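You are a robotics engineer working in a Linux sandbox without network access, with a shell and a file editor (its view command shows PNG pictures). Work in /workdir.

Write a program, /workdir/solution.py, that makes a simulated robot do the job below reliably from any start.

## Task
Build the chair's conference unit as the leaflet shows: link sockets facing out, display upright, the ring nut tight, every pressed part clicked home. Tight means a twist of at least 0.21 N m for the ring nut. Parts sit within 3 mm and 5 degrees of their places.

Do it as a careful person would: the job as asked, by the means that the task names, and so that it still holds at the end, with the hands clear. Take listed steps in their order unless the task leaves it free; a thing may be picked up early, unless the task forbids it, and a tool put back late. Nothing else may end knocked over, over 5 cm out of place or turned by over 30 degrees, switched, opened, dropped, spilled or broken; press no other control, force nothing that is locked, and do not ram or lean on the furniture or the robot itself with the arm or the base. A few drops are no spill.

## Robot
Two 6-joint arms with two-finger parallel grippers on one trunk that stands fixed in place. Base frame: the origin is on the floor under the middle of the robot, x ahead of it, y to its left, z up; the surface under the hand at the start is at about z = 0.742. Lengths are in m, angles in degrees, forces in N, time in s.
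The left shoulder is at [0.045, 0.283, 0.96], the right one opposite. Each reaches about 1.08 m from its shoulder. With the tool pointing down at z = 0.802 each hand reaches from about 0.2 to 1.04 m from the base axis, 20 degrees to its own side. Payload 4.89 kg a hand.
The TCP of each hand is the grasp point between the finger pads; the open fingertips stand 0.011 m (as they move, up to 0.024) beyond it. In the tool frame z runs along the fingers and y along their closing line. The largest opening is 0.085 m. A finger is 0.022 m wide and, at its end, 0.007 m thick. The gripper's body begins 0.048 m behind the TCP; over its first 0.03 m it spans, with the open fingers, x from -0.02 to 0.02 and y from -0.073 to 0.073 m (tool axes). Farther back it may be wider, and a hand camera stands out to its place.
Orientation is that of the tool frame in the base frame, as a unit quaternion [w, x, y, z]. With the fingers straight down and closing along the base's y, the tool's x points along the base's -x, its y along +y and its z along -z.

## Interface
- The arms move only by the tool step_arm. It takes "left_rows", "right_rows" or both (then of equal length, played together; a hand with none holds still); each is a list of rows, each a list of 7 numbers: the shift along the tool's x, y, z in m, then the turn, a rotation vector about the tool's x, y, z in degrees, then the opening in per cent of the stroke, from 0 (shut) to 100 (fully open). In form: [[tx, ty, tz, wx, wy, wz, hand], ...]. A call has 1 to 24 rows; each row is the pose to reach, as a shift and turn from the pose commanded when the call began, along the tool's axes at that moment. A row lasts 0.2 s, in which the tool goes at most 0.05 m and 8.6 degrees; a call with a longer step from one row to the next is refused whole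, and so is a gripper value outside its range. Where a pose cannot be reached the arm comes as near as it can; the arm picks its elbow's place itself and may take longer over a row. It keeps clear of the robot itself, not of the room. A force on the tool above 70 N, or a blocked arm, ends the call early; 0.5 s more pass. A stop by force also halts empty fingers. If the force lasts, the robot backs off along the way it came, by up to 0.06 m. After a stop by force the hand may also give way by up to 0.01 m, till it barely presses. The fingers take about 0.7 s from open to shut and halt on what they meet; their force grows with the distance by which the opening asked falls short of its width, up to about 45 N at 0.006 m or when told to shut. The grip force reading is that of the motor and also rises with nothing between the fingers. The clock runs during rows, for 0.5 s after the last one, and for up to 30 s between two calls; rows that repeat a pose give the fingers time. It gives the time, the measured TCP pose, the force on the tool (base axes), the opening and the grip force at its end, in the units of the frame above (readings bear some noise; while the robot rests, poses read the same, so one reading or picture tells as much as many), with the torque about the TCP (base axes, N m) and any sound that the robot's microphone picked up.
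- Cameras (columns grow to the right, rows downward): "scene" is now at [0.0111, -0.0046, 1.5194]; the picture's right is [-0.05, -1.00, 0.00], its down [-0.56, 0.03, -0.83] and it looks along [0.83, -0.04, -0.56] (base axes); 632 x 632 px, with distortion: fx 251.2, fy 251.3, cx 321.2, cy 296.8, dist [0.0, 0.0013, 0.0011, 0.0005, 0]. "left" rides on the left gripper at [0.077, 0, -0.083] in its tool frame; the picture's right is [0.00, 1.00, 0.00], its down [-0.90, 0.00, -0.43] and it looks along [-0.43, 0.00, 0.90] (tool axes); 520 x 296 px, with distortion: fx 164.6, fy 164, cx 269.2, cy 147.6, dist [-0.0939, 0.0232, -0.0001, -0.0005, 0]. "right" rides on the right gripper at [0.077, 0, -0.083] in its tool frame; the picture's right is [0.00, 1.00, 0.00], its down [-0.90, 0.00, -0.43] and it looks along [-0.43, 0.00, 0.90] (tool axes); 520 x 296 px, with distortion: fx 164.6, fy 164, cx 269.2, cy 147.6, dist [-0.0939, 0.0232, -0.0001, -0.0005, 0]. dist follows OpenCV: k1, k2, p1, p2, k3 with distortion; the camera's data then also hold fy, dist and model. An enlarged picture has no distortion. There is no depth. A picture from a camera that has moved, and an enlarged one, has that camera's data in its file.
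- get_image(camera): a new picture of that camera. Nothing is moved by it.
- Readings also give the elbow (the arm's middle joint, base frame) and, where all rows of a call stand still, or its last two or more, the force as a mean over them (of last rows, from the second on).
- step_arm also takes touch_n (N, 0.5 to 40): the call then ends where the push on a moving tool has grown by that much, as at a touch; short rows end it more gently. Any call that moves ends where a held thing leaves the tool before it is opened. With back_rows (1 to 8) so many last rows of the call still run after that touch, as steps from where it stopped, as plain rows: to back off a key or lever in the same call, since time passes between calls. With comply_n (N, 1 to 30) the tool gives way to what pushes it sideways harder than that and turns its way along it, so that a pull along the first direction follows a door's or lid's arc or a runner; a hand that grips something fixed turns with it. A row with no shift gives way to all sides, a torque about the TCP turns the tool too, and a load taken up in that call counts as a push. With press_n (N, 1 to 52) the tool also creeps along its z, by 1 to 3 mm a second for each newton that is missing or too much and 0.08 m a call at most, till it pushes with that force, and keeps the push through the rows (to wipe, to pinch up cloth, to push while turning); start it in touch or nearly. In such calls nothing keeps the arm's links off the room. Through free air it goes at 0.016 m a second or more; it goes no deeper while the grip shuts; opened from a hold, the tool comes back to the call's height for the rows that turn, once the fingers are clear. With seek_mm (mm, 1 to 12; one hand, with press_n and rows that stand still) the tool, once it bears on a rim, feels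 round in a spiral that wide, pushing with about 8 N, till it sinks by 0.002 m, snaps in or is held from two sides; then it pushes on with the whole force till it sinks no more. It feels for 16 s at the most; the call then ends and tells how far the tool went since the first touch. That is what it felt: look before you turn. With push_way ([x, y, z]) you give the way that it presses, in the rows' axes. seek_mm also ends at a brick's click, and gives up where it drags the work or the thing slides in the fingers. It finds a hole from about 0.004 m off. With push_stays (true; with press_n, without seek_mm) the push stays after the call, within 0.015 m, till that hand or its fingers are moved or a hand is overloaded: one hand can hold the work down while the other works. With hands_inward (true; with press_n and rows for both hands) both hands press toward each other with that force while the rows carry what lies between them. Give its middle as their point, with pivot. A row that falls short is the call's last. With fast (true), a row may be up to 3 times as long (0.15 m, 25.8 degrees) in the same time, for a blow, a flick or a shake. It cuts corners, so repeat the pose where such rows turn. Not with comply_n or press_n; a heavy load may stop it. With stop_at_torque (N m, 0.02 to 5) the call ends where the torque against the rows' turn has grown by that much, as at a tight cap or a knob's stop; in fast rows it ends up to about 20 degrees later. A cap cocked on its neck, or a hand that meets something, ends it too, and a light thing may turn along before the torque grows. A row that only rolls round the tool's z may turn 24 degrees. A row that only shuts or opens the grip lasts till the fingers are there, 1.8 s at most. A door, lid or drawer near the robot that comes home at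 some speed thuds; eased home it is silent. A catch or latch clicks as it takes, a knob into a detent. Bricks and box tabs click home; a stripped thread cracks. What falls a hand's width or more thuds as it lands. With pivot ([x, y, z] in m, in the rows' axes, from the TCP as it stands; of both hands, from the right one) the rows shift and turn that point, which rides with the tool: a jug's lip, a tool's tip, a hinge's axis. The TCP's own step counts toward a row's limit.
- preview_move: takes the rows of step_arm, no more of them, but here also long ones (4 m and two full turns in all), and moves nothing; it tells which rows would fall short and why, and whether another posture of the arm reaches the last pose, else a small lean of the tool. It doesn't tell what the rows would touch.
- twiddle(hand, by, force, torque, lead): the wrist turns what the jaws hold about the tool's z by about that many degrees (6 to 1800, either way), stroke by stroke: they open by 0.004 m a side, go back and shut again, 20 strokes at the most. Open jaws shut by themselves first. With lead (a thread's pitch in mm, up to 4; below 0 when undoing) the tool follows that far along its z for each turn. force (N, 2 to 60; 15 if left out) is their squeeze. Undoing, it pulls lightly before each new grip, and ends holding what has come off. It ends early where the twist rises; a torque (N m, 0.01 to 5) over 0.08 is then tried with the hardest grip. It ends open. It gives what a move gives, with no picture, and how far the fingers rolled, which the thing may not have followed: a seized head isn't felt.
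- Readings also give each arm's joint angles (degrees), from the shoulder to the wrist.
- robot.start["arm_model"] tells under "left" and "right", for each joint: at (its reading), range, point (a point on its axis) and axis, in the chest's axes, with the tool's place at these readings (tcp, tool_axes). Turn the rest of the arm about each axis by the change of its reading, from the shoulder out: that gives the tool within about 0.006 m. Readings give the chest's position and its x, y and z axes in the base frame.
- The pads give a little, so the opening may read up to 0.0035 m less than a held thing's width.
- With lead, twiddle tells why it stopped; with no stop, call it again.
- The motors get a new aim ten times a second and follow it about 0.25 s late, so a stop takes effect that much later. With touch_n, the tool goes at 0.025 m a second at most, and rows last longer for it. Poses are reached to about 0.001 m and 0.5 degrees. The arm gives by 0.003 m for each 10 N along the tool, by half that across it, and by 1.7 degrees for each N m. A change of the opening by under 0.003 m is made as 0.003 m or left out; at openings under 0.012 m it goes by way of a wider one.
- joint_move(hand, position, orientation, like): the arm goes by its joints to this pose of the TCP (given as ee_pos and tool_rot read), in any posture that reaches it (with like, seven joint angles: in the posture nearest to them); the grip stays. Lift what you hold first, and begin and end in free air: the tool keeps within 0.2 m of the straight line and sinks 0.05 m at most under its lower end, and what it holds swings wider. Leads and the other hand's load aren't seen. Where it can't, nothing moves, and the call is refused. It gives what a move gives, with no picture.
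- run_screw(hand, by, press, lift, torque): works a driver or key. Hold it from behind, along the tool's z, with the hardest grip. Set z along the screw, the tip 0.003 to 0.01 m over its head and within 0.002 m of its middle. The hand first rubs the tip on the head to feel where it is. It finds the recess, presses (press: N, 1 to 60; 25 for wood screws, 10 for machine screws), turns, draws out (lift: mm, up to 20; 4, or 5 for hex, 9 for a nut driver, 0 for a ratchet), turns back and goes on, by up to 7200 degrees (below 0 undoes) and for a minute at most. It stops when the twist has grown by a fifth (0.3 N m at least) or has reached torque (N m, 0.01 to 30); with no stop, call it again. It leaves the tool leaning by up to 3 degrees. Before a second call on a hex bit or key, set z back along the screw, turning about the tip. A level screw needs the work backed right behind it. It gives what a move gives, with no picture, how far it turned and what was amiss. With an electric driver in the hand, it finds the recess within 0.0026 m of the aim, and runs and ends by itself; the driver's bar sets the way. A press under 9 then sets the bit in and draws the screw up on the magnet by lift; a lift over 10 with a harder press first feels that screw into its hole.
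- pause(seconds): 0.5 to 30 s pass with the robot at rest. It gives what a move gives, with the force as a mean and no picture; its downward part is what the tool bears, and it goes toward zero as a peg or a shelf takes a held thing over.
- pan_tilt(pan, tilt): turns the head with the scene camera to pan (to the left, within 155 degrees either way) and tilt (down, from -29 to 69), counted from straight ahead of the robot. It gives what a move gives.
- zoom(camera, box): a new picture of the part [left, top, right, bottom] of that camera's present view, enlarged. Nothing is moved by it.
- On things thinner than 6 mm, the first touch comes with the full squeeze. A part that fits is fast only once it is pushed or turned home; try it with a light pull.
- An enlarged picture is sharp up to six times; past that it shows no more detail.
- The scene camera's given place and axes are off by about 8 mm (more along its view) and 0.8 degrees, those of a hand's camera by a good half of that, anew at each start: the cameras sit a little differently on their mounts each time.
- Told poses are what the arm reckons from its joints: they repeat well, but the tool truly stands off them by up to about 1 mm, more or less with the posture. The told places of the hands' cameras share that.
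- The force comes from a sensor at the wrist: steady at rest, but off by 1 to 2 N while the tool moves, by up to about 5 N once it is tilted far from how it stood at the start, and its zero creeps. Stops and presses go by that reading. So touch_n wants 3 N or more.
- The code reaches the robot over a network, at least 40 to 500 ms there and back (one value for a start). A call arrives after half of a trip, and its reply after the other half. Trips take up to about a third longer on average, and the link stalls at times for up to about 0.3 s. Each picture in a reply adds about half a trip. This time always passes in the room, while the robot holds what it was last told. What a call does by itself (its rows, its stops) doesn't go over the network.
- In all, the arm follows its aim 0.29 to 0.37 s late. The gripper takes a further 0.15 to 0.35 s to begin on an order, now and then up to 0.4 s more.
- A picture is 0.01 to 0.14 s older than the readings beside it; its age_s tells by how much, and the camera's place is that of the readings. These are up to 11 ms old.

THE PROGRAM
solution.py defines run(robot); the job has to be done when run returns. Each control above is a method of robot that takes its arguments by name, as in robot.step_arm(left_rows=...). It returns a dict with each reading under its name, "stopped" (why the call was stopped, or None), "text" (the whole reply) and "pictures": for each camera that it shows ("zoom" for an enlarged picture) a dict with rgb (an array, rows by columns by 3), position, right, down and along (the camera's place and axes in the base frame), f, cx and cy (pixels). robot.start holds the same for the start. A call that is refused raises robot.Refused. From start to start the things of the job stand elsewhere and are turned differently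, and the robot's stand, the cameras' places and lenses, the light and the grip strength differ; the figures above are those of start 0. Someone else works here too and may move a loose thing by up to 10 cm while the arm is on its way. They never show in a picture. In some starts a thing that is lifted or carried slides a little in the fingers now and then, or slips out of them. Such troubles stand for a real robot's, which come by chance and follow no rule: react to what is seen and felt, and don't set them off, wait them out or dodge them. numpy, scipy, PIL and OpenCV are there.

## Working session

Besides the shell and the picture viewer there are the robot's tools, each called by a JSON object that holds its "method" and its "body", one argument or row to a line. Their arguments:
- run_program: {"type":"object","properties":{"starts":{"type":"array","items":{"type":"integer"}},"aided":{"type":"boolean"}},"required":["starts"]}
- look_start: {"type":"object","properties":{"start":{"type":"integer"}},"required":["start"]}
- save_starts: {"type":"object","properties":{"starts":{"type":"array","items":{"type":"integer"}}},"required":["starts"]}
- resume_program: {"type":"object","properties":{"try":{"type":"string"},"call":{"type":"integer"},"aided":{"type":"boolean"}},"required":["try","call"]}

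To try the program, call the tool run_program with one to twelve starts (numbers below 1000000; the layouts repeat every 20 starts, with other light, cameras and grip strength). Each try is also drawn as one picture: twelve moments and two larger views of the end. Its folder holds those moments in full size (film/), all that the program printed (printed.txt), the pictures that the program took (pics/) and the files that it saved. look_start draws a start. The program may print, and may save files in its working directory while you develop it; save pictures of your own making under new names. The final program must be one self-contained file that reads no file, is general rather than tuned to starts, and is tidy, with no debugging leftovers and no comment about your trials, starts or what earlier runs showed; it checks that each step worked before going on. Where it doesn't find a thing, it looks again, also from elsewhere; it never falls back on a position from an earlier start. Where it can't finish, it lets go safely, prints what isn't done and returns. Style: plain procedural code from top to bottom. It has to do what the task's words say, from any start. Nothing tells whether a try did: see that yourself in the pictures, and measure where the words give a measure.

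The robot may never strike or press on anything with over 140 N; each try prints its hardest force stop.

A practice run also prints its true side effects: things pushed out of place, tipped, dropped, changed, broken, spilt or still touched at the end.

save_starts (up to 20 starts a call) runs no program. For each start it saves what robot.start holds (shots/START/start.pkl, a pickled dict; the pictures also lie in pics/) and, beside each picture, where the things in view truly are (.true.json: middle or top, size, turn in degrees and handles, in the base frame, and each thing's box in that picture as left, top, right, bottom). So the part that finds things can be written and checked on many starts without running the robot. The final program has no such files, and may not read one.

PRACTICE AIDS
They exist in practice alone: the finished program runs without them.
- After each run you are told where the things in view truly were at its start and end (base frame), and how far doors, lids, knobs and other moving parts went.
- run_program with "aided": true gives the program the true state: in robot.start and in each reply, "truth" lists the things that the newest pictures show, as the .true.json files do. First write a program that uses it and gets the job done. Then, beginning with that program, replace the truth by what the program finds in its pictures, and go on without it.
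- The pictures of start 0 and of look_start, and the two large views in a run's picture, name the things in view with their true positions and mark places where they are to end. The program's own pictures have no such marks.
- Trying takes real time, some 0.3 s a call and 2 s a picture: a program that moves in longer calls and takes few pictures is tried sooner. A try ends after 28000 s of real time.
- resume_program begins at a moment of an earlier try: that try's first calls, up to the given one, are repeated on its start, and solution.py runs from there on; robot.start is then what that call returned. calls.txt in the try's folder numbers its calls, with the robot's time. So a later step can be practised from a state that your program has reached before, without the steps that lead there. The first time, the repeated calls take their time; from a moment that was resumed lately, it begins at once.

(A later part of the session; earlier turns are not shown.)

```bash
cd /workdir; cat dev/x_common.py dev/x_ops.py dev/x1.py dev/mk.sh dev/mont.py
```

```text
import pickle, time, os
np.set_printoptions(precision=2, suppress=True, linewidth=200)
TN = {"unit shell": "shell", "steel ballast": "ballast", "main board": "board", "link socket block": "socket", "loudspeaker driver": "driver",
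      "top cover": "cover", "display module": "display", "ring nut": "nut", "speaker grille": "grille", "green vote key": "green key",
      "yellow vote key": "yellow key", "orange vote key": "orange key", "blue priority key": "blue key", "red talk key": "red key", "volume knob": "knob",
      "short gooseneck": "gooseneck", "foam windshield": "foam"}
def true_poses():
    out = {}
    for t in state["last"].get("truth", []):
        n = TN.get(t["name"], t["name"])
        p = shift(1000 * t["centre"][0], 1000 * t["centre"][1], 1000 * t["foot_top_z"][0]) @ turn(z=t["yaw"])
        if n == "shell": p = p @ shift(y=16.7)
        if n == "socket":
            p = p @ shift(y=-2.5); n = "socket 2" if "socket 1" in out else "socket 1"
        out[n] = p
    return out
def begin(robot):
    state.update(robot=robot, last=dict(robot.start), table=742.0, mount={c: np.eye(4) for c in HANDS + ("scene",)},
                 opening={h: 1000 * robot.start[h + "_gripper_width"] for h in HANDS}, where={}, built=[],
                 shoulder={h: 1000 * (np.array(robot.start["chest position"]) + robot.start["arm_model"][h]["point"][0]) for h in HANDS})
def say(hand, tag, r=None):
    extra = ''
    if r is not None:
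        known = ('time_s', 'left_', 'right_', 'chest', 'head pan', 'left joints', 'right joints')
        extra = ' | '.join(l for l in r['text'].split('\n') if not l.startswith(known))
    print('  %-14s t=%.1f' % (tag, state['last']['time_s']), 'F', force(hand), 'T', state['last'][hand + '_wrist_torque'], 'gap %.1f' % gap(hand), 'gf', state['last'][hand + '_grip_force'], extra)
def dump():
    pickle.dump({k: v for k, v in state.items() if k not in ('robot', 'last')}, open('state_%d.pkl' % state['last']['time_s'], 'wb'))
def overlay(view, items, tag):
    im = cv2.resize(view['rgb'], None, fx=2, fy=2, interpolation=cv2.INTER_CUBIC)
    for (solids, pose), col in zip(items, ((0, 255, 0), (255, 0, 255), (255, 255, 0))):
        pts, _ = visible_edges(solids, pose, view)
        for u, v in project(view, carry(pose, pts)): cv2.circle(im, (int((u * 2 + .5) * 16), int((v * 2 + .5) * 16)), 14, col, -1, cv2.LINE_AA, 4)
    state['n'] = state.get('n', 0) + 1
    cv2.imwrite('o_%04d_%s.jpg' % (state['last']['time_s'], tag.replace(' ', '')), im[::-1, ::-1, ::-1])
GRASP = {"driver": (0, 0, 45, 12), "ballast": (0, 0, 48, 7.5), "socket": (0, 0, 22, 7.5), "board": (0, 21, 28, 11.6), "display": (0, 0, 76, 3),
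         "cover": (-17.5, 14, 36, 6), "grille": (0, 0, 53.3, 7.5), "nut": (0, 0, 29, 1.5), "knob": (0, 0, 19.8, 2), "red key": (0, 0, 44, 1.5),
         "blue key": (0, 0, 23.8, 1.5), "orange key": (0, 0, 16.7, 1.5), "yellow key": (0, 0, 16.7, 1.5), "green key": (0, 0, 16.7, 1.5), "foam": (0, 0, 25, 12)}
PLACE = {"driver": (-58, 16, 5.5), "ballast": (-52, -38, 5.5), "socket 1": (-6, 49.4, 5.5), "socket 2": (32, 49.4, 5.5), "board": (40, -17, 12.5),
         "display": (40, 4, 23.6), "cover": (0, 0, 25), "grille": (-58, 16, 30), "nut": (74, 44, 37), "knob": (-8, 46, 37), "red key": (64, -41, 37),
         "blue key": (14, -41, 37), "orange key": (-24, -41, 37), "yellow key": (-52, -41, 37), "green key": (-80, -41, 37)}
ROUND = ("driver", "grille", "nut", "knob", "orange key", "yellow key", "green key", "foam")
def kind(n): return "socket" if n.startswith("socket") else n
def unit():
    s = list(SHAPES["shell"])
    for n in state["built"]: s += moved(SHAPES[kind(n)], *PLACE[n])
    return s
def grasp_pose(n, pitch):
    x, y, w, low = GRASP[kind(n)]
    s = 11 * np.sin(np.radians(pitch))
    ahead = {"socket": -1.5, "cover": 0}.get(kind(n), s)
    return shift(x, y + ahead, low + s) @ pointing(90, pitch) @ shift(z=-tip_length(w))
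def park(hand):
    s = 1 if hand == 'left' else -1
    t = tool(hand)
    move(hand, shift(z=max(0, 900 - t[2, 3])) @ t, shift(560, s * 480, 1000) @ pointing(0, 0))
def pick(hand, n, pitch, heading=None):
    solids, p = SHAPES[kind(n)], state["where"][n]
    if n in ROUND:
        p = upright(p[0, 3], p[1, 3], (azimuth_to(hand, p[:3, 3]) if heading is None else heading) - 90)
    g = grasp_pose(n, pitch); w = GRASP[kind(n)][2]
    state["opening"][hand] = min(85, w + 12)
    t = tool(hand); top = p @ shift(y=-20, z=110 if n == 'cover' else 70) @ g
    print('PICK', n, hand, pitch, 'span', posture(hand, p @ g))
    move(hand, shift(z=max(0, top[2, 3] - t[2, 3])) @ t, top, settle=2)
    view = snap(hand, carry(p, hull_points(solids)), 1.5 if n != 'cover' else 1.1)
    rnd = n in ROUND
    q = sweep(solids, p, view, (6, 6, 0), 0.6, (0,) if rnd else (-2, 0, 2))
    q, share = fit(solids, q, [view], [2, 2, 0.5, 0, 0, 0 if rnd else 3])
    print('  seen', between(p, q), share); overlay(view, [(solids, q)], 'pick' + n)
    p = q
    move(hand, p @ shift(z=30) @ g, p @ shift(z=5) @ g, settle=1)
    r = move(hand, p @ g, pace=2.5, settle=1, touch_n=5); say(hand, 'down', r)
    print('  at', between(p @ g, tool(hand)))
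    grip(hand, 0); say(hand, 'shut')
    held = np.linalg.inv(tool(hand)) @ p
    r = move(hand, shift(z=20) @ tool(hand), shift(z=70) @ tool(hand), pace=20); say(hand, 'lifted', r)
    return held
def hover(hand, n, held, height, spin=0, err=(0, 0, 0)):
    solids = SHAPES[kind(n)]
    place = shift(*PLACE[n]) @ turn(z=spin)
    shell = state["where"]["shell"]
    up = shell @ place @ shift(z=70 - PLACE[n][2]) @ np.linalg.inv(held)
    goal = shell @ place @ shift(z=height) @ np.linalg.inv(held)
    print('HOVER', n, 'span', posture(hand, goal))
    move(hand, up, settle=1); r = move(hand, goal, pace=20, settle=2); say(hand, 'hover', r)
    view = snap(hand, carry(tool(hand) @ held, hull_points(solids)), 1.3)
    q, share = fit(solids, view['tool'] @ held, [view], [1.5, 1.5, 1.5, 2, 0.5, 0 if n in ROUND else 1], (10, 6, 4, 3, 2, 2))
    print('  in hand', between(view['tool'] @ held, q), share); overlay(view, [(solids, q)], 'hand' + n)
    held = np.linalg.inv(view['tool']) @ q
    view = snap(hand, carry(shell, hull_points(SHAPES['shell'])), 1.0)
    hide(view, carry(view['tool'] @ held, hull_points(solids) * 1.05))
    q, share = fit(unit(), shell, [view], [2, 2, 1, 0.1, 0.1, 1], (4, 3, 2, 2))
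    print('  shell', between(shell, q), share); overlay(view, [(unit(), q)], 'shell' + n)
    state["where"]["shell"] = q
    return held, q @ place @ shift(err[0], err[1], 0) @ turn(z=err[2])
def where(hand, held, seat, tag, r=None):
    print('  %s part-seat' % tag, between(seat, tool(hand) @ held)); say(hand, tag, r)
def lower(hand, held, seat, start, end=-1.5, touch=4):
    inv = np.linalg.inv(held)
    move(hand, seat @ shift(z=start) @ inv, pace=10, settle=1); where(hand, held, seat, 'start')
    r = move(hand, seat @ shift(z=end) @ inv, pace=1.0, touch_n=touch); where(hand, held, seat, 'touch', r)
    return r
def press(hand, held, seat, n, rows=8, **kw):
    r = play(hand, [np.zeros(6)] * rows, press_n=n, push_way=[float(v) for v in -tool(hand)[2, :3]], **kw); where(hand, held, seat, 'press%d' % n, r)
    return r
def release(hand, n, extra=6):
    grip(hand, min(85, GRASP[kind(n)][2] + extra)); say(hand, 'open')
    r = move(hand, shift(z=15) @ tool(hand), shift(z=65) @ tool(hand), pace=15, settle=1); say(hand, 'up', r)
def check(hand, n):
    shell = state["where"]["shell"]; solids = SHAPES[kind(n)]
    p = shell @ shift(*PLACE[n])
    view = snap(hand, carry(shell, hull_points(SHAPES['shell'])), 1.0)
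    shell2, share = fit(unit(), shell, [view], [2, 2, 1, 0.1, 0.1, 1], (4, 3, 2, 2))
    p = shell2 @ shift(*PLACE[n]); state["where"]["shell"] = shell2
    view = snap(hand, carry(p, hull_points(solids)), 1.5)
    q = sweep(solids, p, view, (2, 2, 8), 0.5)
    q, s2 = fit(solids, q, [view], [1, 1, 3, 1, 1, 0 if n in ROUND else 2])
    print('  CHECK shell', between(shell, shell2), share, 'part', between(p, q), s2); overlay(view, [(solids, q)], 'check' + n)
    tp = true_poses()
    if 'shell' in tp:
        for k in tp:
            if kind(k) == kind(n): print('  TRUE', k, between(tp['shell'] @ shift(*PLACE[n]), tp[k]))
    state["built"].append(n); dump()
def run(robot):
    begin(robot)
    state['where'] = true_poses()
    park('right'); calibrate('left'); park('left'); calibrate('right'); dump()
    for n, pitch, entry in (('driver', 30, 8), ('ballast', 15, 6), ('socket 1', 10, 6), ('socket 2', 25, 6)):
        held = pick('right', n, pitch)
        held, seat = hover('right', n, held, 32)
        lower('right', held, seat, entry + 4)
        press('right', held, seat, 10); press('right', held, seat, 25)
        release('right', n); check('right', n)
    park('right')
    for n, pitch, entry in (('board', 10, 10), ('display', 10, 7)):
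        held = pick('left', n, pitch)
        held, seat = hover('left', n, held, 32)
        lower('left', held, seat, entry + 4)
        press('left', held, seat, 10); press('left', held, seat, 25)
        if n == 'display': press('left', held, seat, 45)
        release('left', n); check('left', n)
#!/bin/bash
cd /workdir; cat src/a_head.py src/b_shapes.py src/c_model.py src/d_arm.py src/e_eye.py src/f_calib.py dev/x_common.py dev/x_ops.py "$@" > solution.py; python3 -m py_compile solution.py
import sys
from PIL import Image, ImageDraw
# mont.py out cols scale rot files...
out, cols, sc, rot = sys.argv[1], int(sys.argv[2]), float(sys.argv[3]), int(sys.argv[4])
fs = sys.argv[5:]
ims = [Image.open(f).convert('RGB').rotate(rot, expand=True) for f in fs]
ims = [im.resize((int(im.width*sc), int(im.height*sc)), Image.LANCZOS) for im in ims]
w = max(i.width for i in ims); h = max(i.height for i in ims)
W = Image.new('RGB', (w*cols, h*((len(ims)+cols-1)//cols)))
for i, im in enumerate(ims):
    ImageDraw.Draw(im).text((3,3), fs[i].split('/')[-1], fill=(255,0,255))
    W.paste(im, (w*(i%cols), h*(i//cols)))
W.save(out)
```

```bash
cd /workdir; cat runs/006_start0/printed.txt; tail -5 runs/006_start0/calls.txt; ls pics pics/* start0/pics shots/0 shots/0/pics runs/00[23]*/pics
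```

```text
  cal [ 1.31 -3.1   9.33 -0.62 -0.14 -0.65] 0.8139723801787165
  cal [ 3.57  0.68  9.37 -0.31 -0.61 -0.64] 0.896351575456053
  cal [ 1.41 -7.15  6.87 -0.39 -0.06 -0.67] 0.8460829493087557
  cal [-2.83 -1.63  9.5  -0.6   0.33 -0.78] 0.9066666666666666
  cal [ 2.18  0.5   7.73  0.08  0.03 -0.44] 0.7541284403669725
CAL left [ 0.24 -3.07  9.06 -0.49  0.3  -0.26  0.14  0.18  0.32 -0.27] rms px 0.31593476959377215 [855.24  20.74 742.32] -115.27103632431862
  cal [ 6.96  0.22  3.92  0.04 -0.67 -0.13] 0.8856427378964942
  cal [ 1.18  6.37  4.35 -0.12  0.2  -0.11] 0.8416666666666667
  cal [ 7.94 -0.01  0.07  0.37 -0.6  -0.34] 0.8344208809135399
  cal [ 1.93 -7.15  3.98 -0.69 -0.06 -0.04] 0.8525269262634632
  cal [ 5.49  1.25  3.46  0.37 -1.29 -0.01] 0.8438095238095238
CAL right [ 1.75  1.27  5.89 -0.38  0.57  0.15  0.21 -0.22 -0.46  0.03] rms px 0.3539067356543107 [854.95  20.65 741.86] -115.24234091668323
PICK driver right 30 span (np.float64(735.0687737901587), np.float64(-8.039221734293852))
  seen [-0.87  0.87  0.23  0.    0.   -0.  ] 0.31875
  down           t=50.9 F [-0.1  0.1 -0.4] T [0.01, 0.06, 0.02] gap 57.1 gf 0.1 
  at [ 0.11 -0.    0.24  0.1  -0.05  0.2 ]
  shut           t=53.0 F [0.1 0.1 0. ] T [0.02, 0.1, 0.02] gap 45.2 gf 44.4 
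  lifted         t=54.5 F [ 0.1  0.3 -0.1] T [-0.02, 0.12, 0.02] gap 45.2 gf 44.6 
HOVER driver span (np.float64(796.035476979506), np.float64(49.80967475104942))
  hover          t=59.2 F [ 0.3 -0.1 -0.1] T [0.05, 0.15, -0.01] gap 44.7 gf 41.8 
  in hand [-0.15 -0.56  0.42  0.94  0.15 -0.  ] 0.6160714285714286
  shell [ 0.33  0.46  0.81 -0.03 -0.02  0.03] 0.8396793587174348
  start part-seat [-0.02 -0.15 11.74  0.2  -0.12 -0.06]
  start          t=61.0 F [0.7 0.5 0.4] T [-0.02, 0.22, -0.05] gap 44.7 gf 42.2 
  touch part-seat [-0.15  0.06  0.81 -0.25  0.24  0.05]
  touch          t=64.5 F [-0.1 -0.5  3.4] T [-0.02, 0.18, -0.03] gap 44.7 gf 42.7 
  press10 part-seat [-0.31  0.14  0.63  0.01  0.21 -0.09]
  press10        t=66.8 F [-2.2 -2.  10.5] T [-0.12, 0.14, -0.07] gap 44.7 gf 42.2 
  press25 part-seat [-0.72  0.34  0.45  0.31  0.51 -0.04]
  press25        t=69.1 F [-6.7 -2.8 24.2] T [-0.13, 0.21, -0.07] gap 44.7 gf 42.1 
  open           t=71.5 F [-0.6 -1.8 -0.2] T [-0.03, 0.15, -0.04] gap 50.8 gf 0.1 
  up             t=73.4 F [ 0.5 -0.2  0.8] T [0.08, 0.2, -0.01] gap 51.3 gf 0.0 
  CHECK shell [-0.74 -0.1  -0.23 -0.01 -0.01  0.06] 0.7996340347666971 part [-0.71 -2.2   3.42 -0.27 -0.01  0.  ] 0.6193548387096774
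  TRUE driver [-0.59  0.66  0.5   0.    0.    2.  ]
PICK ballast right 15 span (np.float64(776.9542110057066), np.float64(-10.091466859856883))
  seen [-1.04  0.43 -0.26 -0.   -0.   -0.08] 0.7153846153846154
  down           t=79.9 F [-0.1  0.   0.6] T [0.0, 0.05, 0.01] gap 60.3 gf 0.0 
  at [ 0.56 -0.1   0.19 -0.09 -0.23 -0.25]
  shut           t=82.0 F [0.4 0.3 0.5] T [-0.01, 0.07, 0.0] gap 48.1 gf 44.4 
  lifted         t=83.5 F [ 0.3  0.1 -2.2] T [-0.03, 0.1, -0.01] gap 48.1 gf 44.2 
HOVER ballast span (np.float64(791.4374684752028), np.float64(51.68074577259379))
  hover          t=87.5 F [ 0.  -0.5 -1.8] T [0.09, 0.07, 0.03] gap 48.1 gf 44.2 
  in hand [ 0.45  1.29 -0.65  0.02 -0.02 -0.04] 0.6142857142857143
  shell [-0.32 -0.17  0.06  0.02  0.02  0.04] 0.6443418013856813
  start part-seat [0.29 0.28 9.6  0.32 0.08 0.  ]
  start          t=89.5 F [ 1.1 -0.1 -1.5] T [0.05, 0.23, 0.0] gap 48.1 gf 44.4 
  touch part-seat [ 0.32  0.67  4.89  0.2   0.07 -0.11]
  touch          t=92.2 F [ 0.2  0.2 -1.3] T [-0.01, 0.11, 0.01] gap 48.1 gf 44.2 stopped in row 10 (right hand): the force on the tool changed by as much as was asked; the commanded pose now lies on the row's line, as far along as the tool got
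  press10 part-seat [ 1.16  1.37  4.09  0.3   0.22 -0.23]
  press10        t=94.5 F [-2.4 -4.4  7.4] T [0.04, -0.07, -0.04] gap 48.1 gf 44.7 
  press25 part-seat [ 1.23  1.47 -1.2   0.41  0.26 -0.34]
  press25        t=96.8 F [-5.9 -7.3 24.7] T [-0.24, 0.21, -0.04] gap 48.1 gf 44.3 
  open           t=99.1 F [ 0.3 -0.2  0.9] T [0.05, 0.1, 0.02] gap 54.5 gf 0.1 
  up             t=101.1 F [0.6 0.2 0.3] T [-0.02, 0.14, -0.02] gap 54.5 gf 0.1 
  CHECK shell [-0.19  0.21 -0.17  0.    0.   -0.05] 0.6715686274509803 part [ 1.4   0.16 -0.78 -0.26 -0.05  0.08] 0.5538461538461539
  TRUE ballast [ 1.31 -0.13  0.5   0.    0.    0.  ]
PICK socket 1 right 10 span (np.float64(693.8719409941643), np.float64(9.84437233692185))
  seen [-0.33  0.98  0.03  0.    0.    0.53] 0.6956521739130435
  down           t=107.6 F [0.2 0.  0.6] T [0.02, 0.07, 0.01] gap 34.5 gf 0.1 
  at [-0.15  0.11  0.04  0.07 -0.11  0.01]
  shut           t=109.1 F [ 0.2 -0.1  0.9] T [0.01, 0.08, 0.01] gap 22.0 gf 44.8 
  lifted         t=110.8 F [ 1.2  0.1 -0.2] T [0.0, 0.22, 0.01] gap 22.0 gf 44.7 
HOVER socket 1 span (np.float64(810.5306622276139), np.float64(45.49742184929476))
  hover          t=114.4 F [-0.3  0.4  0. ] T [-0.07, 0.01, 0.01] gap 22.0 gf 44.8 
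  in hand [ 0.15  0.45  0.2   1.18 -0.02  0.05] 0.7540983606557377
  shell [ 0.41 -0.28 -0.15 -0.    0.02 -0.05] 0.7830882352941176
  start part-seat [ 0.3   0.02  9.57  0.24 -0.37 -0.15]
  start          t=116.5 F [ 0.2 -0.1  0.5] T [0.03, 0.09, 0.02] gap 22.0 gf 44.3 
  touch part-seat [-0.45  0.34  0.85 -0.01  0.16 -0.08]
  touch          t=119.9 F [0.2 0.4 1.7] T [-0.07, 0.09, 0.0] gap 22.0 gf 45.4 stopped in row 12 (right hand): the force on the tool changed by as much as was asked; the commanded pose now lies on the row's line, as far along as the tool got
  press10 part-seat [-0.56  0.51  0.77  0.27 -0.   -0.23]
  press10        t=122.2 F [-1.5 -0.6 10.2] T [-0.17, 0.03, -0.02] gap 22.0 gf 44.6 
  press25 part-seat [-0.79  0.84  0.71  0.61  0.05  0.  ]
  press25        t=124.6 F [-7.9 -4.2 26. ] T [-0.32, 0.03, 0.07] gap 22.0 gf 44.6 
  open           t=126.7 F [-0.1 -0.3  0.2] T [0.02, 0.02, 0.01] gap 27.5 gf 0.1 
  up             t=128.6 F [1.  0.2 0.4] T [-0.03, 0.19, 0.0] gap 27.5 gf 0.1 
  CHECK shell [-0.12 -0.13  0.28  0.03  0.03  0.21] 0.7765505522514868 part [-0.58  0.04  0.93  0.25 -0.18 -0.18] 0.9043478260869565
  TRUE socket 1 [0.28 0.45 0.5  0.   0.   0.  ]
  TRUE socket 2 [326.58  91.78  -5.5    0.     0.     8.  ]
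PICK socket 2 right 25 span (np.float64(585.4564974901286), np.float64(14.791605592022135))
  seen [0.03 0.75 0.13 0.   0.   0.42] 0.8411214953271028
  down           t=135.7 F [1.1 0.3 0.9] T [-0.01, 0.26, -0.03] gap 33.6 gf 0.0 
  at [ 0.   -0.16  0.62 -0.03 -0.09  0.04]
  shut           t=137.5 F [ 0.6 -0.2  1. ] T [0.04, 0.21, 0.0] gap 22.0 gf 45.4 
  lifted         t=139.0 F [ 0.6 -0.6 -1.2] T [0.08, 0.08, 0.03] gap 22.0 gf 45.1 
HOVER socket 2 span (np.float64(740.8699743726772), np.float64(44.36880600925944))
  hover          t=143.0 F [ 0.4 -0.3  0.2] T [0.07, 0.16, 0.03] gap 22.0 gf 45.1 
  in hand [ 0.38  0.67  0.93  0.37 -0.04  0.21] 0.578125
  shell [-0.16 -0.04  0.04  0.   -0.   -0.  ] 0.7864173228346457
  start part-seat [-0.02  0.35 10.14  0.23 -0.08 -0.07]
  start          t=145.1 F [0.9 0.4 0.3] T [-0.03, 0.2, -0.04] gap 22.0 gf 45.1 
  touch part-seat [-0.03  0.7   1.24  0.21  0.03 -0.05]
  touch          t=148.2 F [2.3 0.  3.7] T [0.03, 0.08, 0.0] gap 22.0 gf 44.7 
  press10 part-seat [-0.09  0.64  1.16  0.34  0.06 -0.07]
  press10        t=150.5 F [ 1.3 -0.5 10.6] T [0.0, 0.09, -0.04] gap 22.0 gf 44.5 
  press25 part-seat [-0.21  0.72  1.11  0.56  0.11 -0.06]
  press25        t=152.8 F [-2.4 -3.  25.3] T [-0.1, 0.24, 0.0] gap 22.0 gf 44.3 
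  open           t=155.2 F [0.3 0.  0.7] T [0.01, 0.15, 0.0] gap 27.5 gf 0.3 
  up             t=157.1 F [ 0.6  0.3 -0.2] T [-0.01, 0.14, -0.02] gap 27.5 gf 0.1 
  CHECK shell [-0.05  0.09 -0.07 -0.01 -0.02 -0.05] 0.7771317829457365 part [-0.7  -0.53  1.11  0.16 -0.04 -0.07] 0.6635514018691588
  TRUE socket 1 [-37.34  -0.45   0.5    0.     0.    -1.  ]
  TRUE socket 2 [ 0.28 -0.59  0.5   0.    0.    0.  ]
PICK board left 10 span (np.float64(514.4050218259157), np.float64(16.647826128934277))
  seen [-0.07 -0.03  0.08 -0.    0.    0.08] 0.9370932754880694
  down           t=168.9 F [-0.2 -0.1  0.6] T [0.01, -0.01, 0.0] gap 40.0 gf 0.1 
  at [ 0.15 -0.46  0.08 -0.21 -0.31  0.24]
  shut           t=170.4 F [-0.1 -0.4  1.3] T [-0.02, -0.03, -0.02] gap 28.1 gf 45.0 
  lifted         t=172.2 F [-0.3  0.  -0.4] T [-0.03, -0.05, 0.0] gap 28.1 gf 45.0 
HOVER board span (np.float64(745.7941328145159), np.float64(4.8022409153352825))
  hover          t=176.2 F [-0.2  0.2  0.6] T [-0.04, 0.0, 0.0] gap 28.1 gf 44.9 
  in hand [-0.93 -0.31 -1.64  2.68  0.18 -0.05] 0.856
  shell [-0.4   0.24 -0.42  0.02  0.    0.14] 0.6083213773314203
  start part-seat [ 0.37 -0.15 13.65  0.31 -0.41 -0.31]
  start          t=178.0 F [-0.1  0.   0.2] T [0.0, -0.01, 0.0] gap 28.1 gf 45.1 
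  touch part-seat [-0.96 -0.61  2.07 -0.29  0.14 -0.02]
  touch          t=181.5 F [-0.2  0.2 -0.2] T [0.0, 0.0, -0.01] gap 28.1 gf 44.8 stopped in row 14 (left hand): the force on the tool changed by as much as was asked; the commanded pose now lies on the row's line, as far along as the tool got
  press10 part-seat [-1.   -0.42  0.14 -0.2   0.28 -0.01]
  press10        t=183.8 F [-3.   4.2  9.2] T [0.03, 0.09, -0.01] gap 28.1 gf 44.4 
  press25 part-seat [-1.03 -0.27 -0.13  0.02  0.33 -0.01]
  press25        t=186.1 F [-8.1  6.9 24.3] T [0.02, 0.09, 0.02] gap 28.1 gf 44.5 
  open           t=188.5 F [-0.3  0.2  0.5] T [-0.05, -0.04, 0.01] gap 33.6 gf 0.1 
  up             t=190.6 F [-0.2 -0.2 -0.1] T [0.0, -0.02, 0.0] gap 33.6 gf 0.2 
  CHECK shell [ 0.11 -0.11  0.14  0.01  0.01 -0.04] 0.6515873015873016 part [ 0.12  0.65  0.27 -0.17 -0.03 -0.03] 0.8978260869565218
  TRUE board [0.72 0.53 0.5  0.   0.   0.  ]
PICK display left 10 span (np.float64(606.2767838667132), np.float64(-27.075818136373005))
  seen [-0.65  0.51 -0.07  0.   -0.    0.35] 0.9732620320855615
  down           t=198.4 F [-0.3  0.1  0. ] T [-0.04, -0.04, -0.02] gap 85.3 gf 0.0 
  at [ 0.02  0.12 -0.18 -0.12 -0.5   0.09]
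  shut           t=200.7 F [-0.5  0.3  0. ] T [-0.07, -0.07, -0.01] gap 76.0 gf 44.2 
  lifted         t=202.4 F [-0.4  0.4 -0.2] T [-0.08, -0.05, -0.03] gap 76.0 gf 43.4 
HOVER display span (np.float64(745.8423425007247), np.float64(4.619650330589209))
  hover          t=206.5 F [-0.8 -0.1  0. ] T [0.0, -0.1, 0.03] gap 76.0 gf 44.0 
  in hand [-1.36 -0.99 -0.32  0.31  0.1   0.08] 0.946969696969697
  shell [ 0.26  0.61  0.2   0.   -0.01  0.06] 0.6924564796905223
  start part-seat [ 0.28  0.17 10.97  0.5  -0.1  -0.49]
  start          t=208.6 F [-1.   0.   0.4] T [-0.02, -0.12, 0.02] gap 76.0 gf 44.3 
  touch part-seat [ 0.51  0.09  6.67  0.04 -0.25  0.11]
  touch          t=210.9 F [-0.2 -0.2  0.9] T [0.01, -0.06, 0.01] gap 76.0 gf 44.3 stopped in row 9 (left hand): the force on the tool changed by as much as was asked; the commanded pose now lies on the row's line, as far along as the tool got
  press10 part-seat [-0.6  -0.04  5.57  0.11 -0.01  0.13]
  press10        t=213.3 F [-3.3  3.5  9.4] T [0.05, -0.02, -0.01] gap 76.0 gf 44.2 
  press25 part-seat [-0.99 -0.26  3.67  0.37 -0.07  0.1 ]
  press25        t=215.6 F [-7.6  5.7 24.5] T [0.09, 0.09, 0.02] gap 76.0 gf 44.5 
  press45 part-seat [ -1.12   2.66 -12.53   1.29   0.02   0.08]
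  press45        t=217.9 F [-4.4  3.9 36.9] T [0.06, -0.13, 0.0] gap 76.0 gf 43.2 heard: snap
  open           t=220.2 F [-0.5 -0.4  0.7] T [0.03, -0.05, 0.03] gap 82.9 gf 0.1 
  up             t=222.3 F [-0.8 -0.2  0. ] T [0.01, -0.1, 0.0] gap 82.9 gf 0.1 
  CHECK shell [-0.22 -0.3  -0.2   0.01  0.01 -0.12] 0.6061349693251534 part [-0.17 -0.05  1.09  0.31 -0.02  0.2 ] 0.888235294117647
  TRUE display [-0.55 -1.2   1.4   0.    0.    0.  ]
128 217.9 s step_arm
129 220.2 s step_arm
130 222.3 s step_arm
131 222.5 s zoom
132 222.8 s zoom
pics/layouts.png
pics/m.png
pics/m2.png
pics/o13.png
pics/o18.png
pics/o23.png
pics/o28.png
pics/o33.png
pics/o38.png
pics/r.png

pics:
layouts.png
m.png
m2.png
o13.png
o18.png
o23.png
o28.png
o33.png
o38.png
r.png
s

pics/s:
00.png
01.png
02.png
03.png
04.png
05.png
06.png
07.png
08.png
09.png
10.png
11.png
12.png
13.png
14.png
15.png
16.png
17.png
18.png
19.png
20.png
21.png
22.png
23.png
24.png
25.png
26.png
27.png
28.png
29.png
30.png
31.png
32.png
33.png
34.png
35.png
36.png
37.png
38.png
39.png
40.png
41.png
42.png
43.png
44.png
45.png
46.png
47.png
48.png
49.png
50.png
51.png
52.png
53.png
54.png
55.png
56.png
57.png
58.png
59.png
60.png
61.png
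62.png
63.png
64.png
65.png
66.png
67.png
68.png
69.png
70.png
71.png
72.png
73.png
74.png
75.png
76.png
77.png
78.png

runs/002_start0/pics:
001_zoom.png
002_zoom.png
003_zoom.png
004_zoom.png

runs/003_start0/pics:
004_right.png
006_scene.png

shots/0:
pics
start.pkl

shots/0/pics:
000_left.json
000_left.png
000_left.true.json
000_right.json
000_right.png
000_right.true.json
000_scene.json
000_scene.png
000_scene.true.json

start0/pics:
000_left.json
000_left.png
000_right.json
000_right.png
000_scene.json
000_scene.png
```

View /workdir/runs/006_start0/film.png

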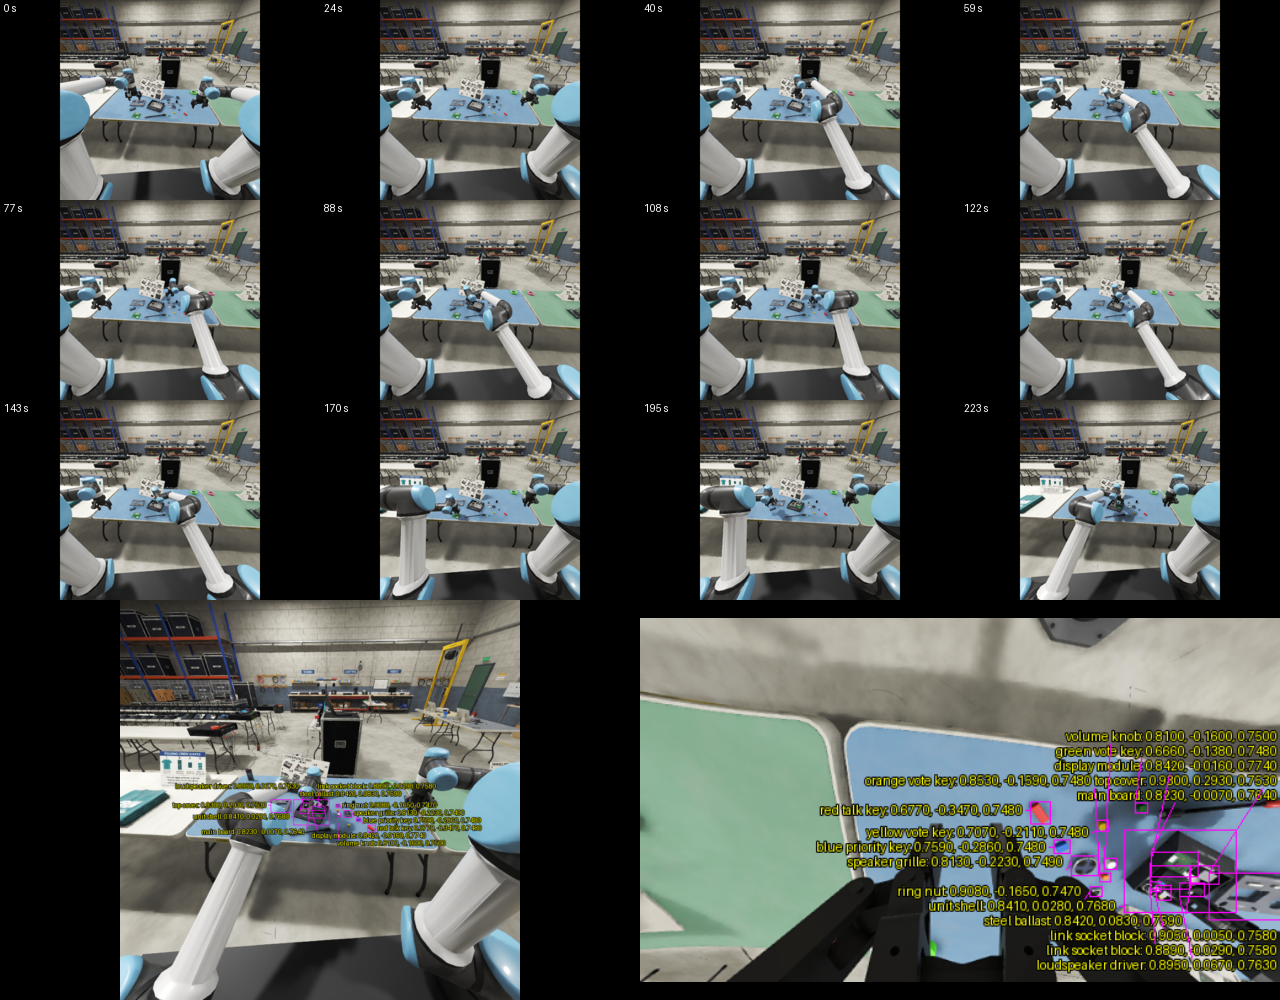

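```bash
cd /workdir; python3 dev/mont.py pics/m.png 5 0.6 180 $(for i in $(seq 0 2 78); do printf "pics/s/%02d.png " $i; done); cat runs/005_start0/solution.py | sed -n 60,140p
```

```text
    pic = dict(pic); pic['tcp'], pic['R'] = pose(h); pic['hand'] = h; pic['tag'] = tag
    S.setdefault('pics', []).append(pic)
    return pic
def cam_to(h, C, R):
    p = np.array(C) - R @ CAM_P
    D, q6 = reach(h, p, R)
    if D > 0.812 or abs(q6) > 172: print('unreachable', C, D, q6); return False
    r = go(h, p, R, hold=2)
    if r['stopped']: print(r['stopped'])
    return True
def dump():
    import pickle
    pickle.dump(S.get('pics', []), open('pics.pkl', 'wb'))
def frame(t):
    return np.array([*t['centre'][:2], 0.742]), rz(t['yaw'])
def run(robot):
    begin(robot)
    T = truth()
    c, Rs = frame(T['top cover'])
    for name, k, hgt in (('top cover', 2.0, 0.24), ('main board', 3.5, 0.22), ('display module', 5, 0.22)):
        c, Rs = frame(T[name])
        for yaw, back in ((0, 0.02), (70, 0.10), (-70, 0.10), (0, 0.12)):
            R = down(yaw + T[name]['yaw'] + 90, 0)
            C = c + [0, 0, hgt] + R[:, 0] * back
            for dx in (0, 0.03, 0.06):
                if cam_to('left', C - [dx, 0, 0], R):
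                    shot('left', c + [0, 0, 0.01], k, name); break
    c, Rs = frame(T['unit shell'])
    R = down(T['unit shell']['yaw'] + 90, 0)
    cam_to('left', c + [0, 0, 0.26] + R[:, 0] * 0.03, R); shot('left', c, 1.8, 'shell')
    go('left', [0.6,0.45,1.05], down(0))
    for yaw, back in ((0, 0.0), (0, 0.12), (70, 0.10), (130, 0.05), (-70, 0.10), (-110, 0.05)):
        R = down(yaw + T['unit shell']['yaw'] + 90, 0)
        C = c + [0, 0, 0.26] + R[:, 0] * back
        for dx in (0, 0.03, 0.06):
            if cam_to('right', C - [dx, 0, 0], R):
                shot('right', c + [0, 0, 0.01], 1.8, 'shell')
                for a in (-0.05, 0.05):
                    for b in (-0.03, 0.05):
                        shot('right', c + Rs @ [a, b, 0.015], 4, 'shell')
                break
    for name in ('steel ballast', 'link socket block', 'loudspeaker driver', 'ring nut', 'speaker grille', 'green vote key', 'blue priority key', 'red talk key', 'volume knob', 'foam', 'plug', 'head'):
        c = frame(T[name])[0] if name in T else np.array({'foam': [0.915,-0.28,0.752], 'plug': [0.70,-0.07,0.742], 'head': [0.675,0.15,0.742]}[name])
        for yaw, back in ((0, 0.01), (90, 0.12), (-90, 0.12)):
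            R = down(yaw, 0)
            C = c + [0, 0, 0.19] + R[:, 0] * back
            for dx in (0, 0.04, 0.08, 0.12):
                if cam_to('right', C - [dx, 0, 0], R):
                    shot('right', c + [0, 0, 0.008], 6, name); break
    dump()
```

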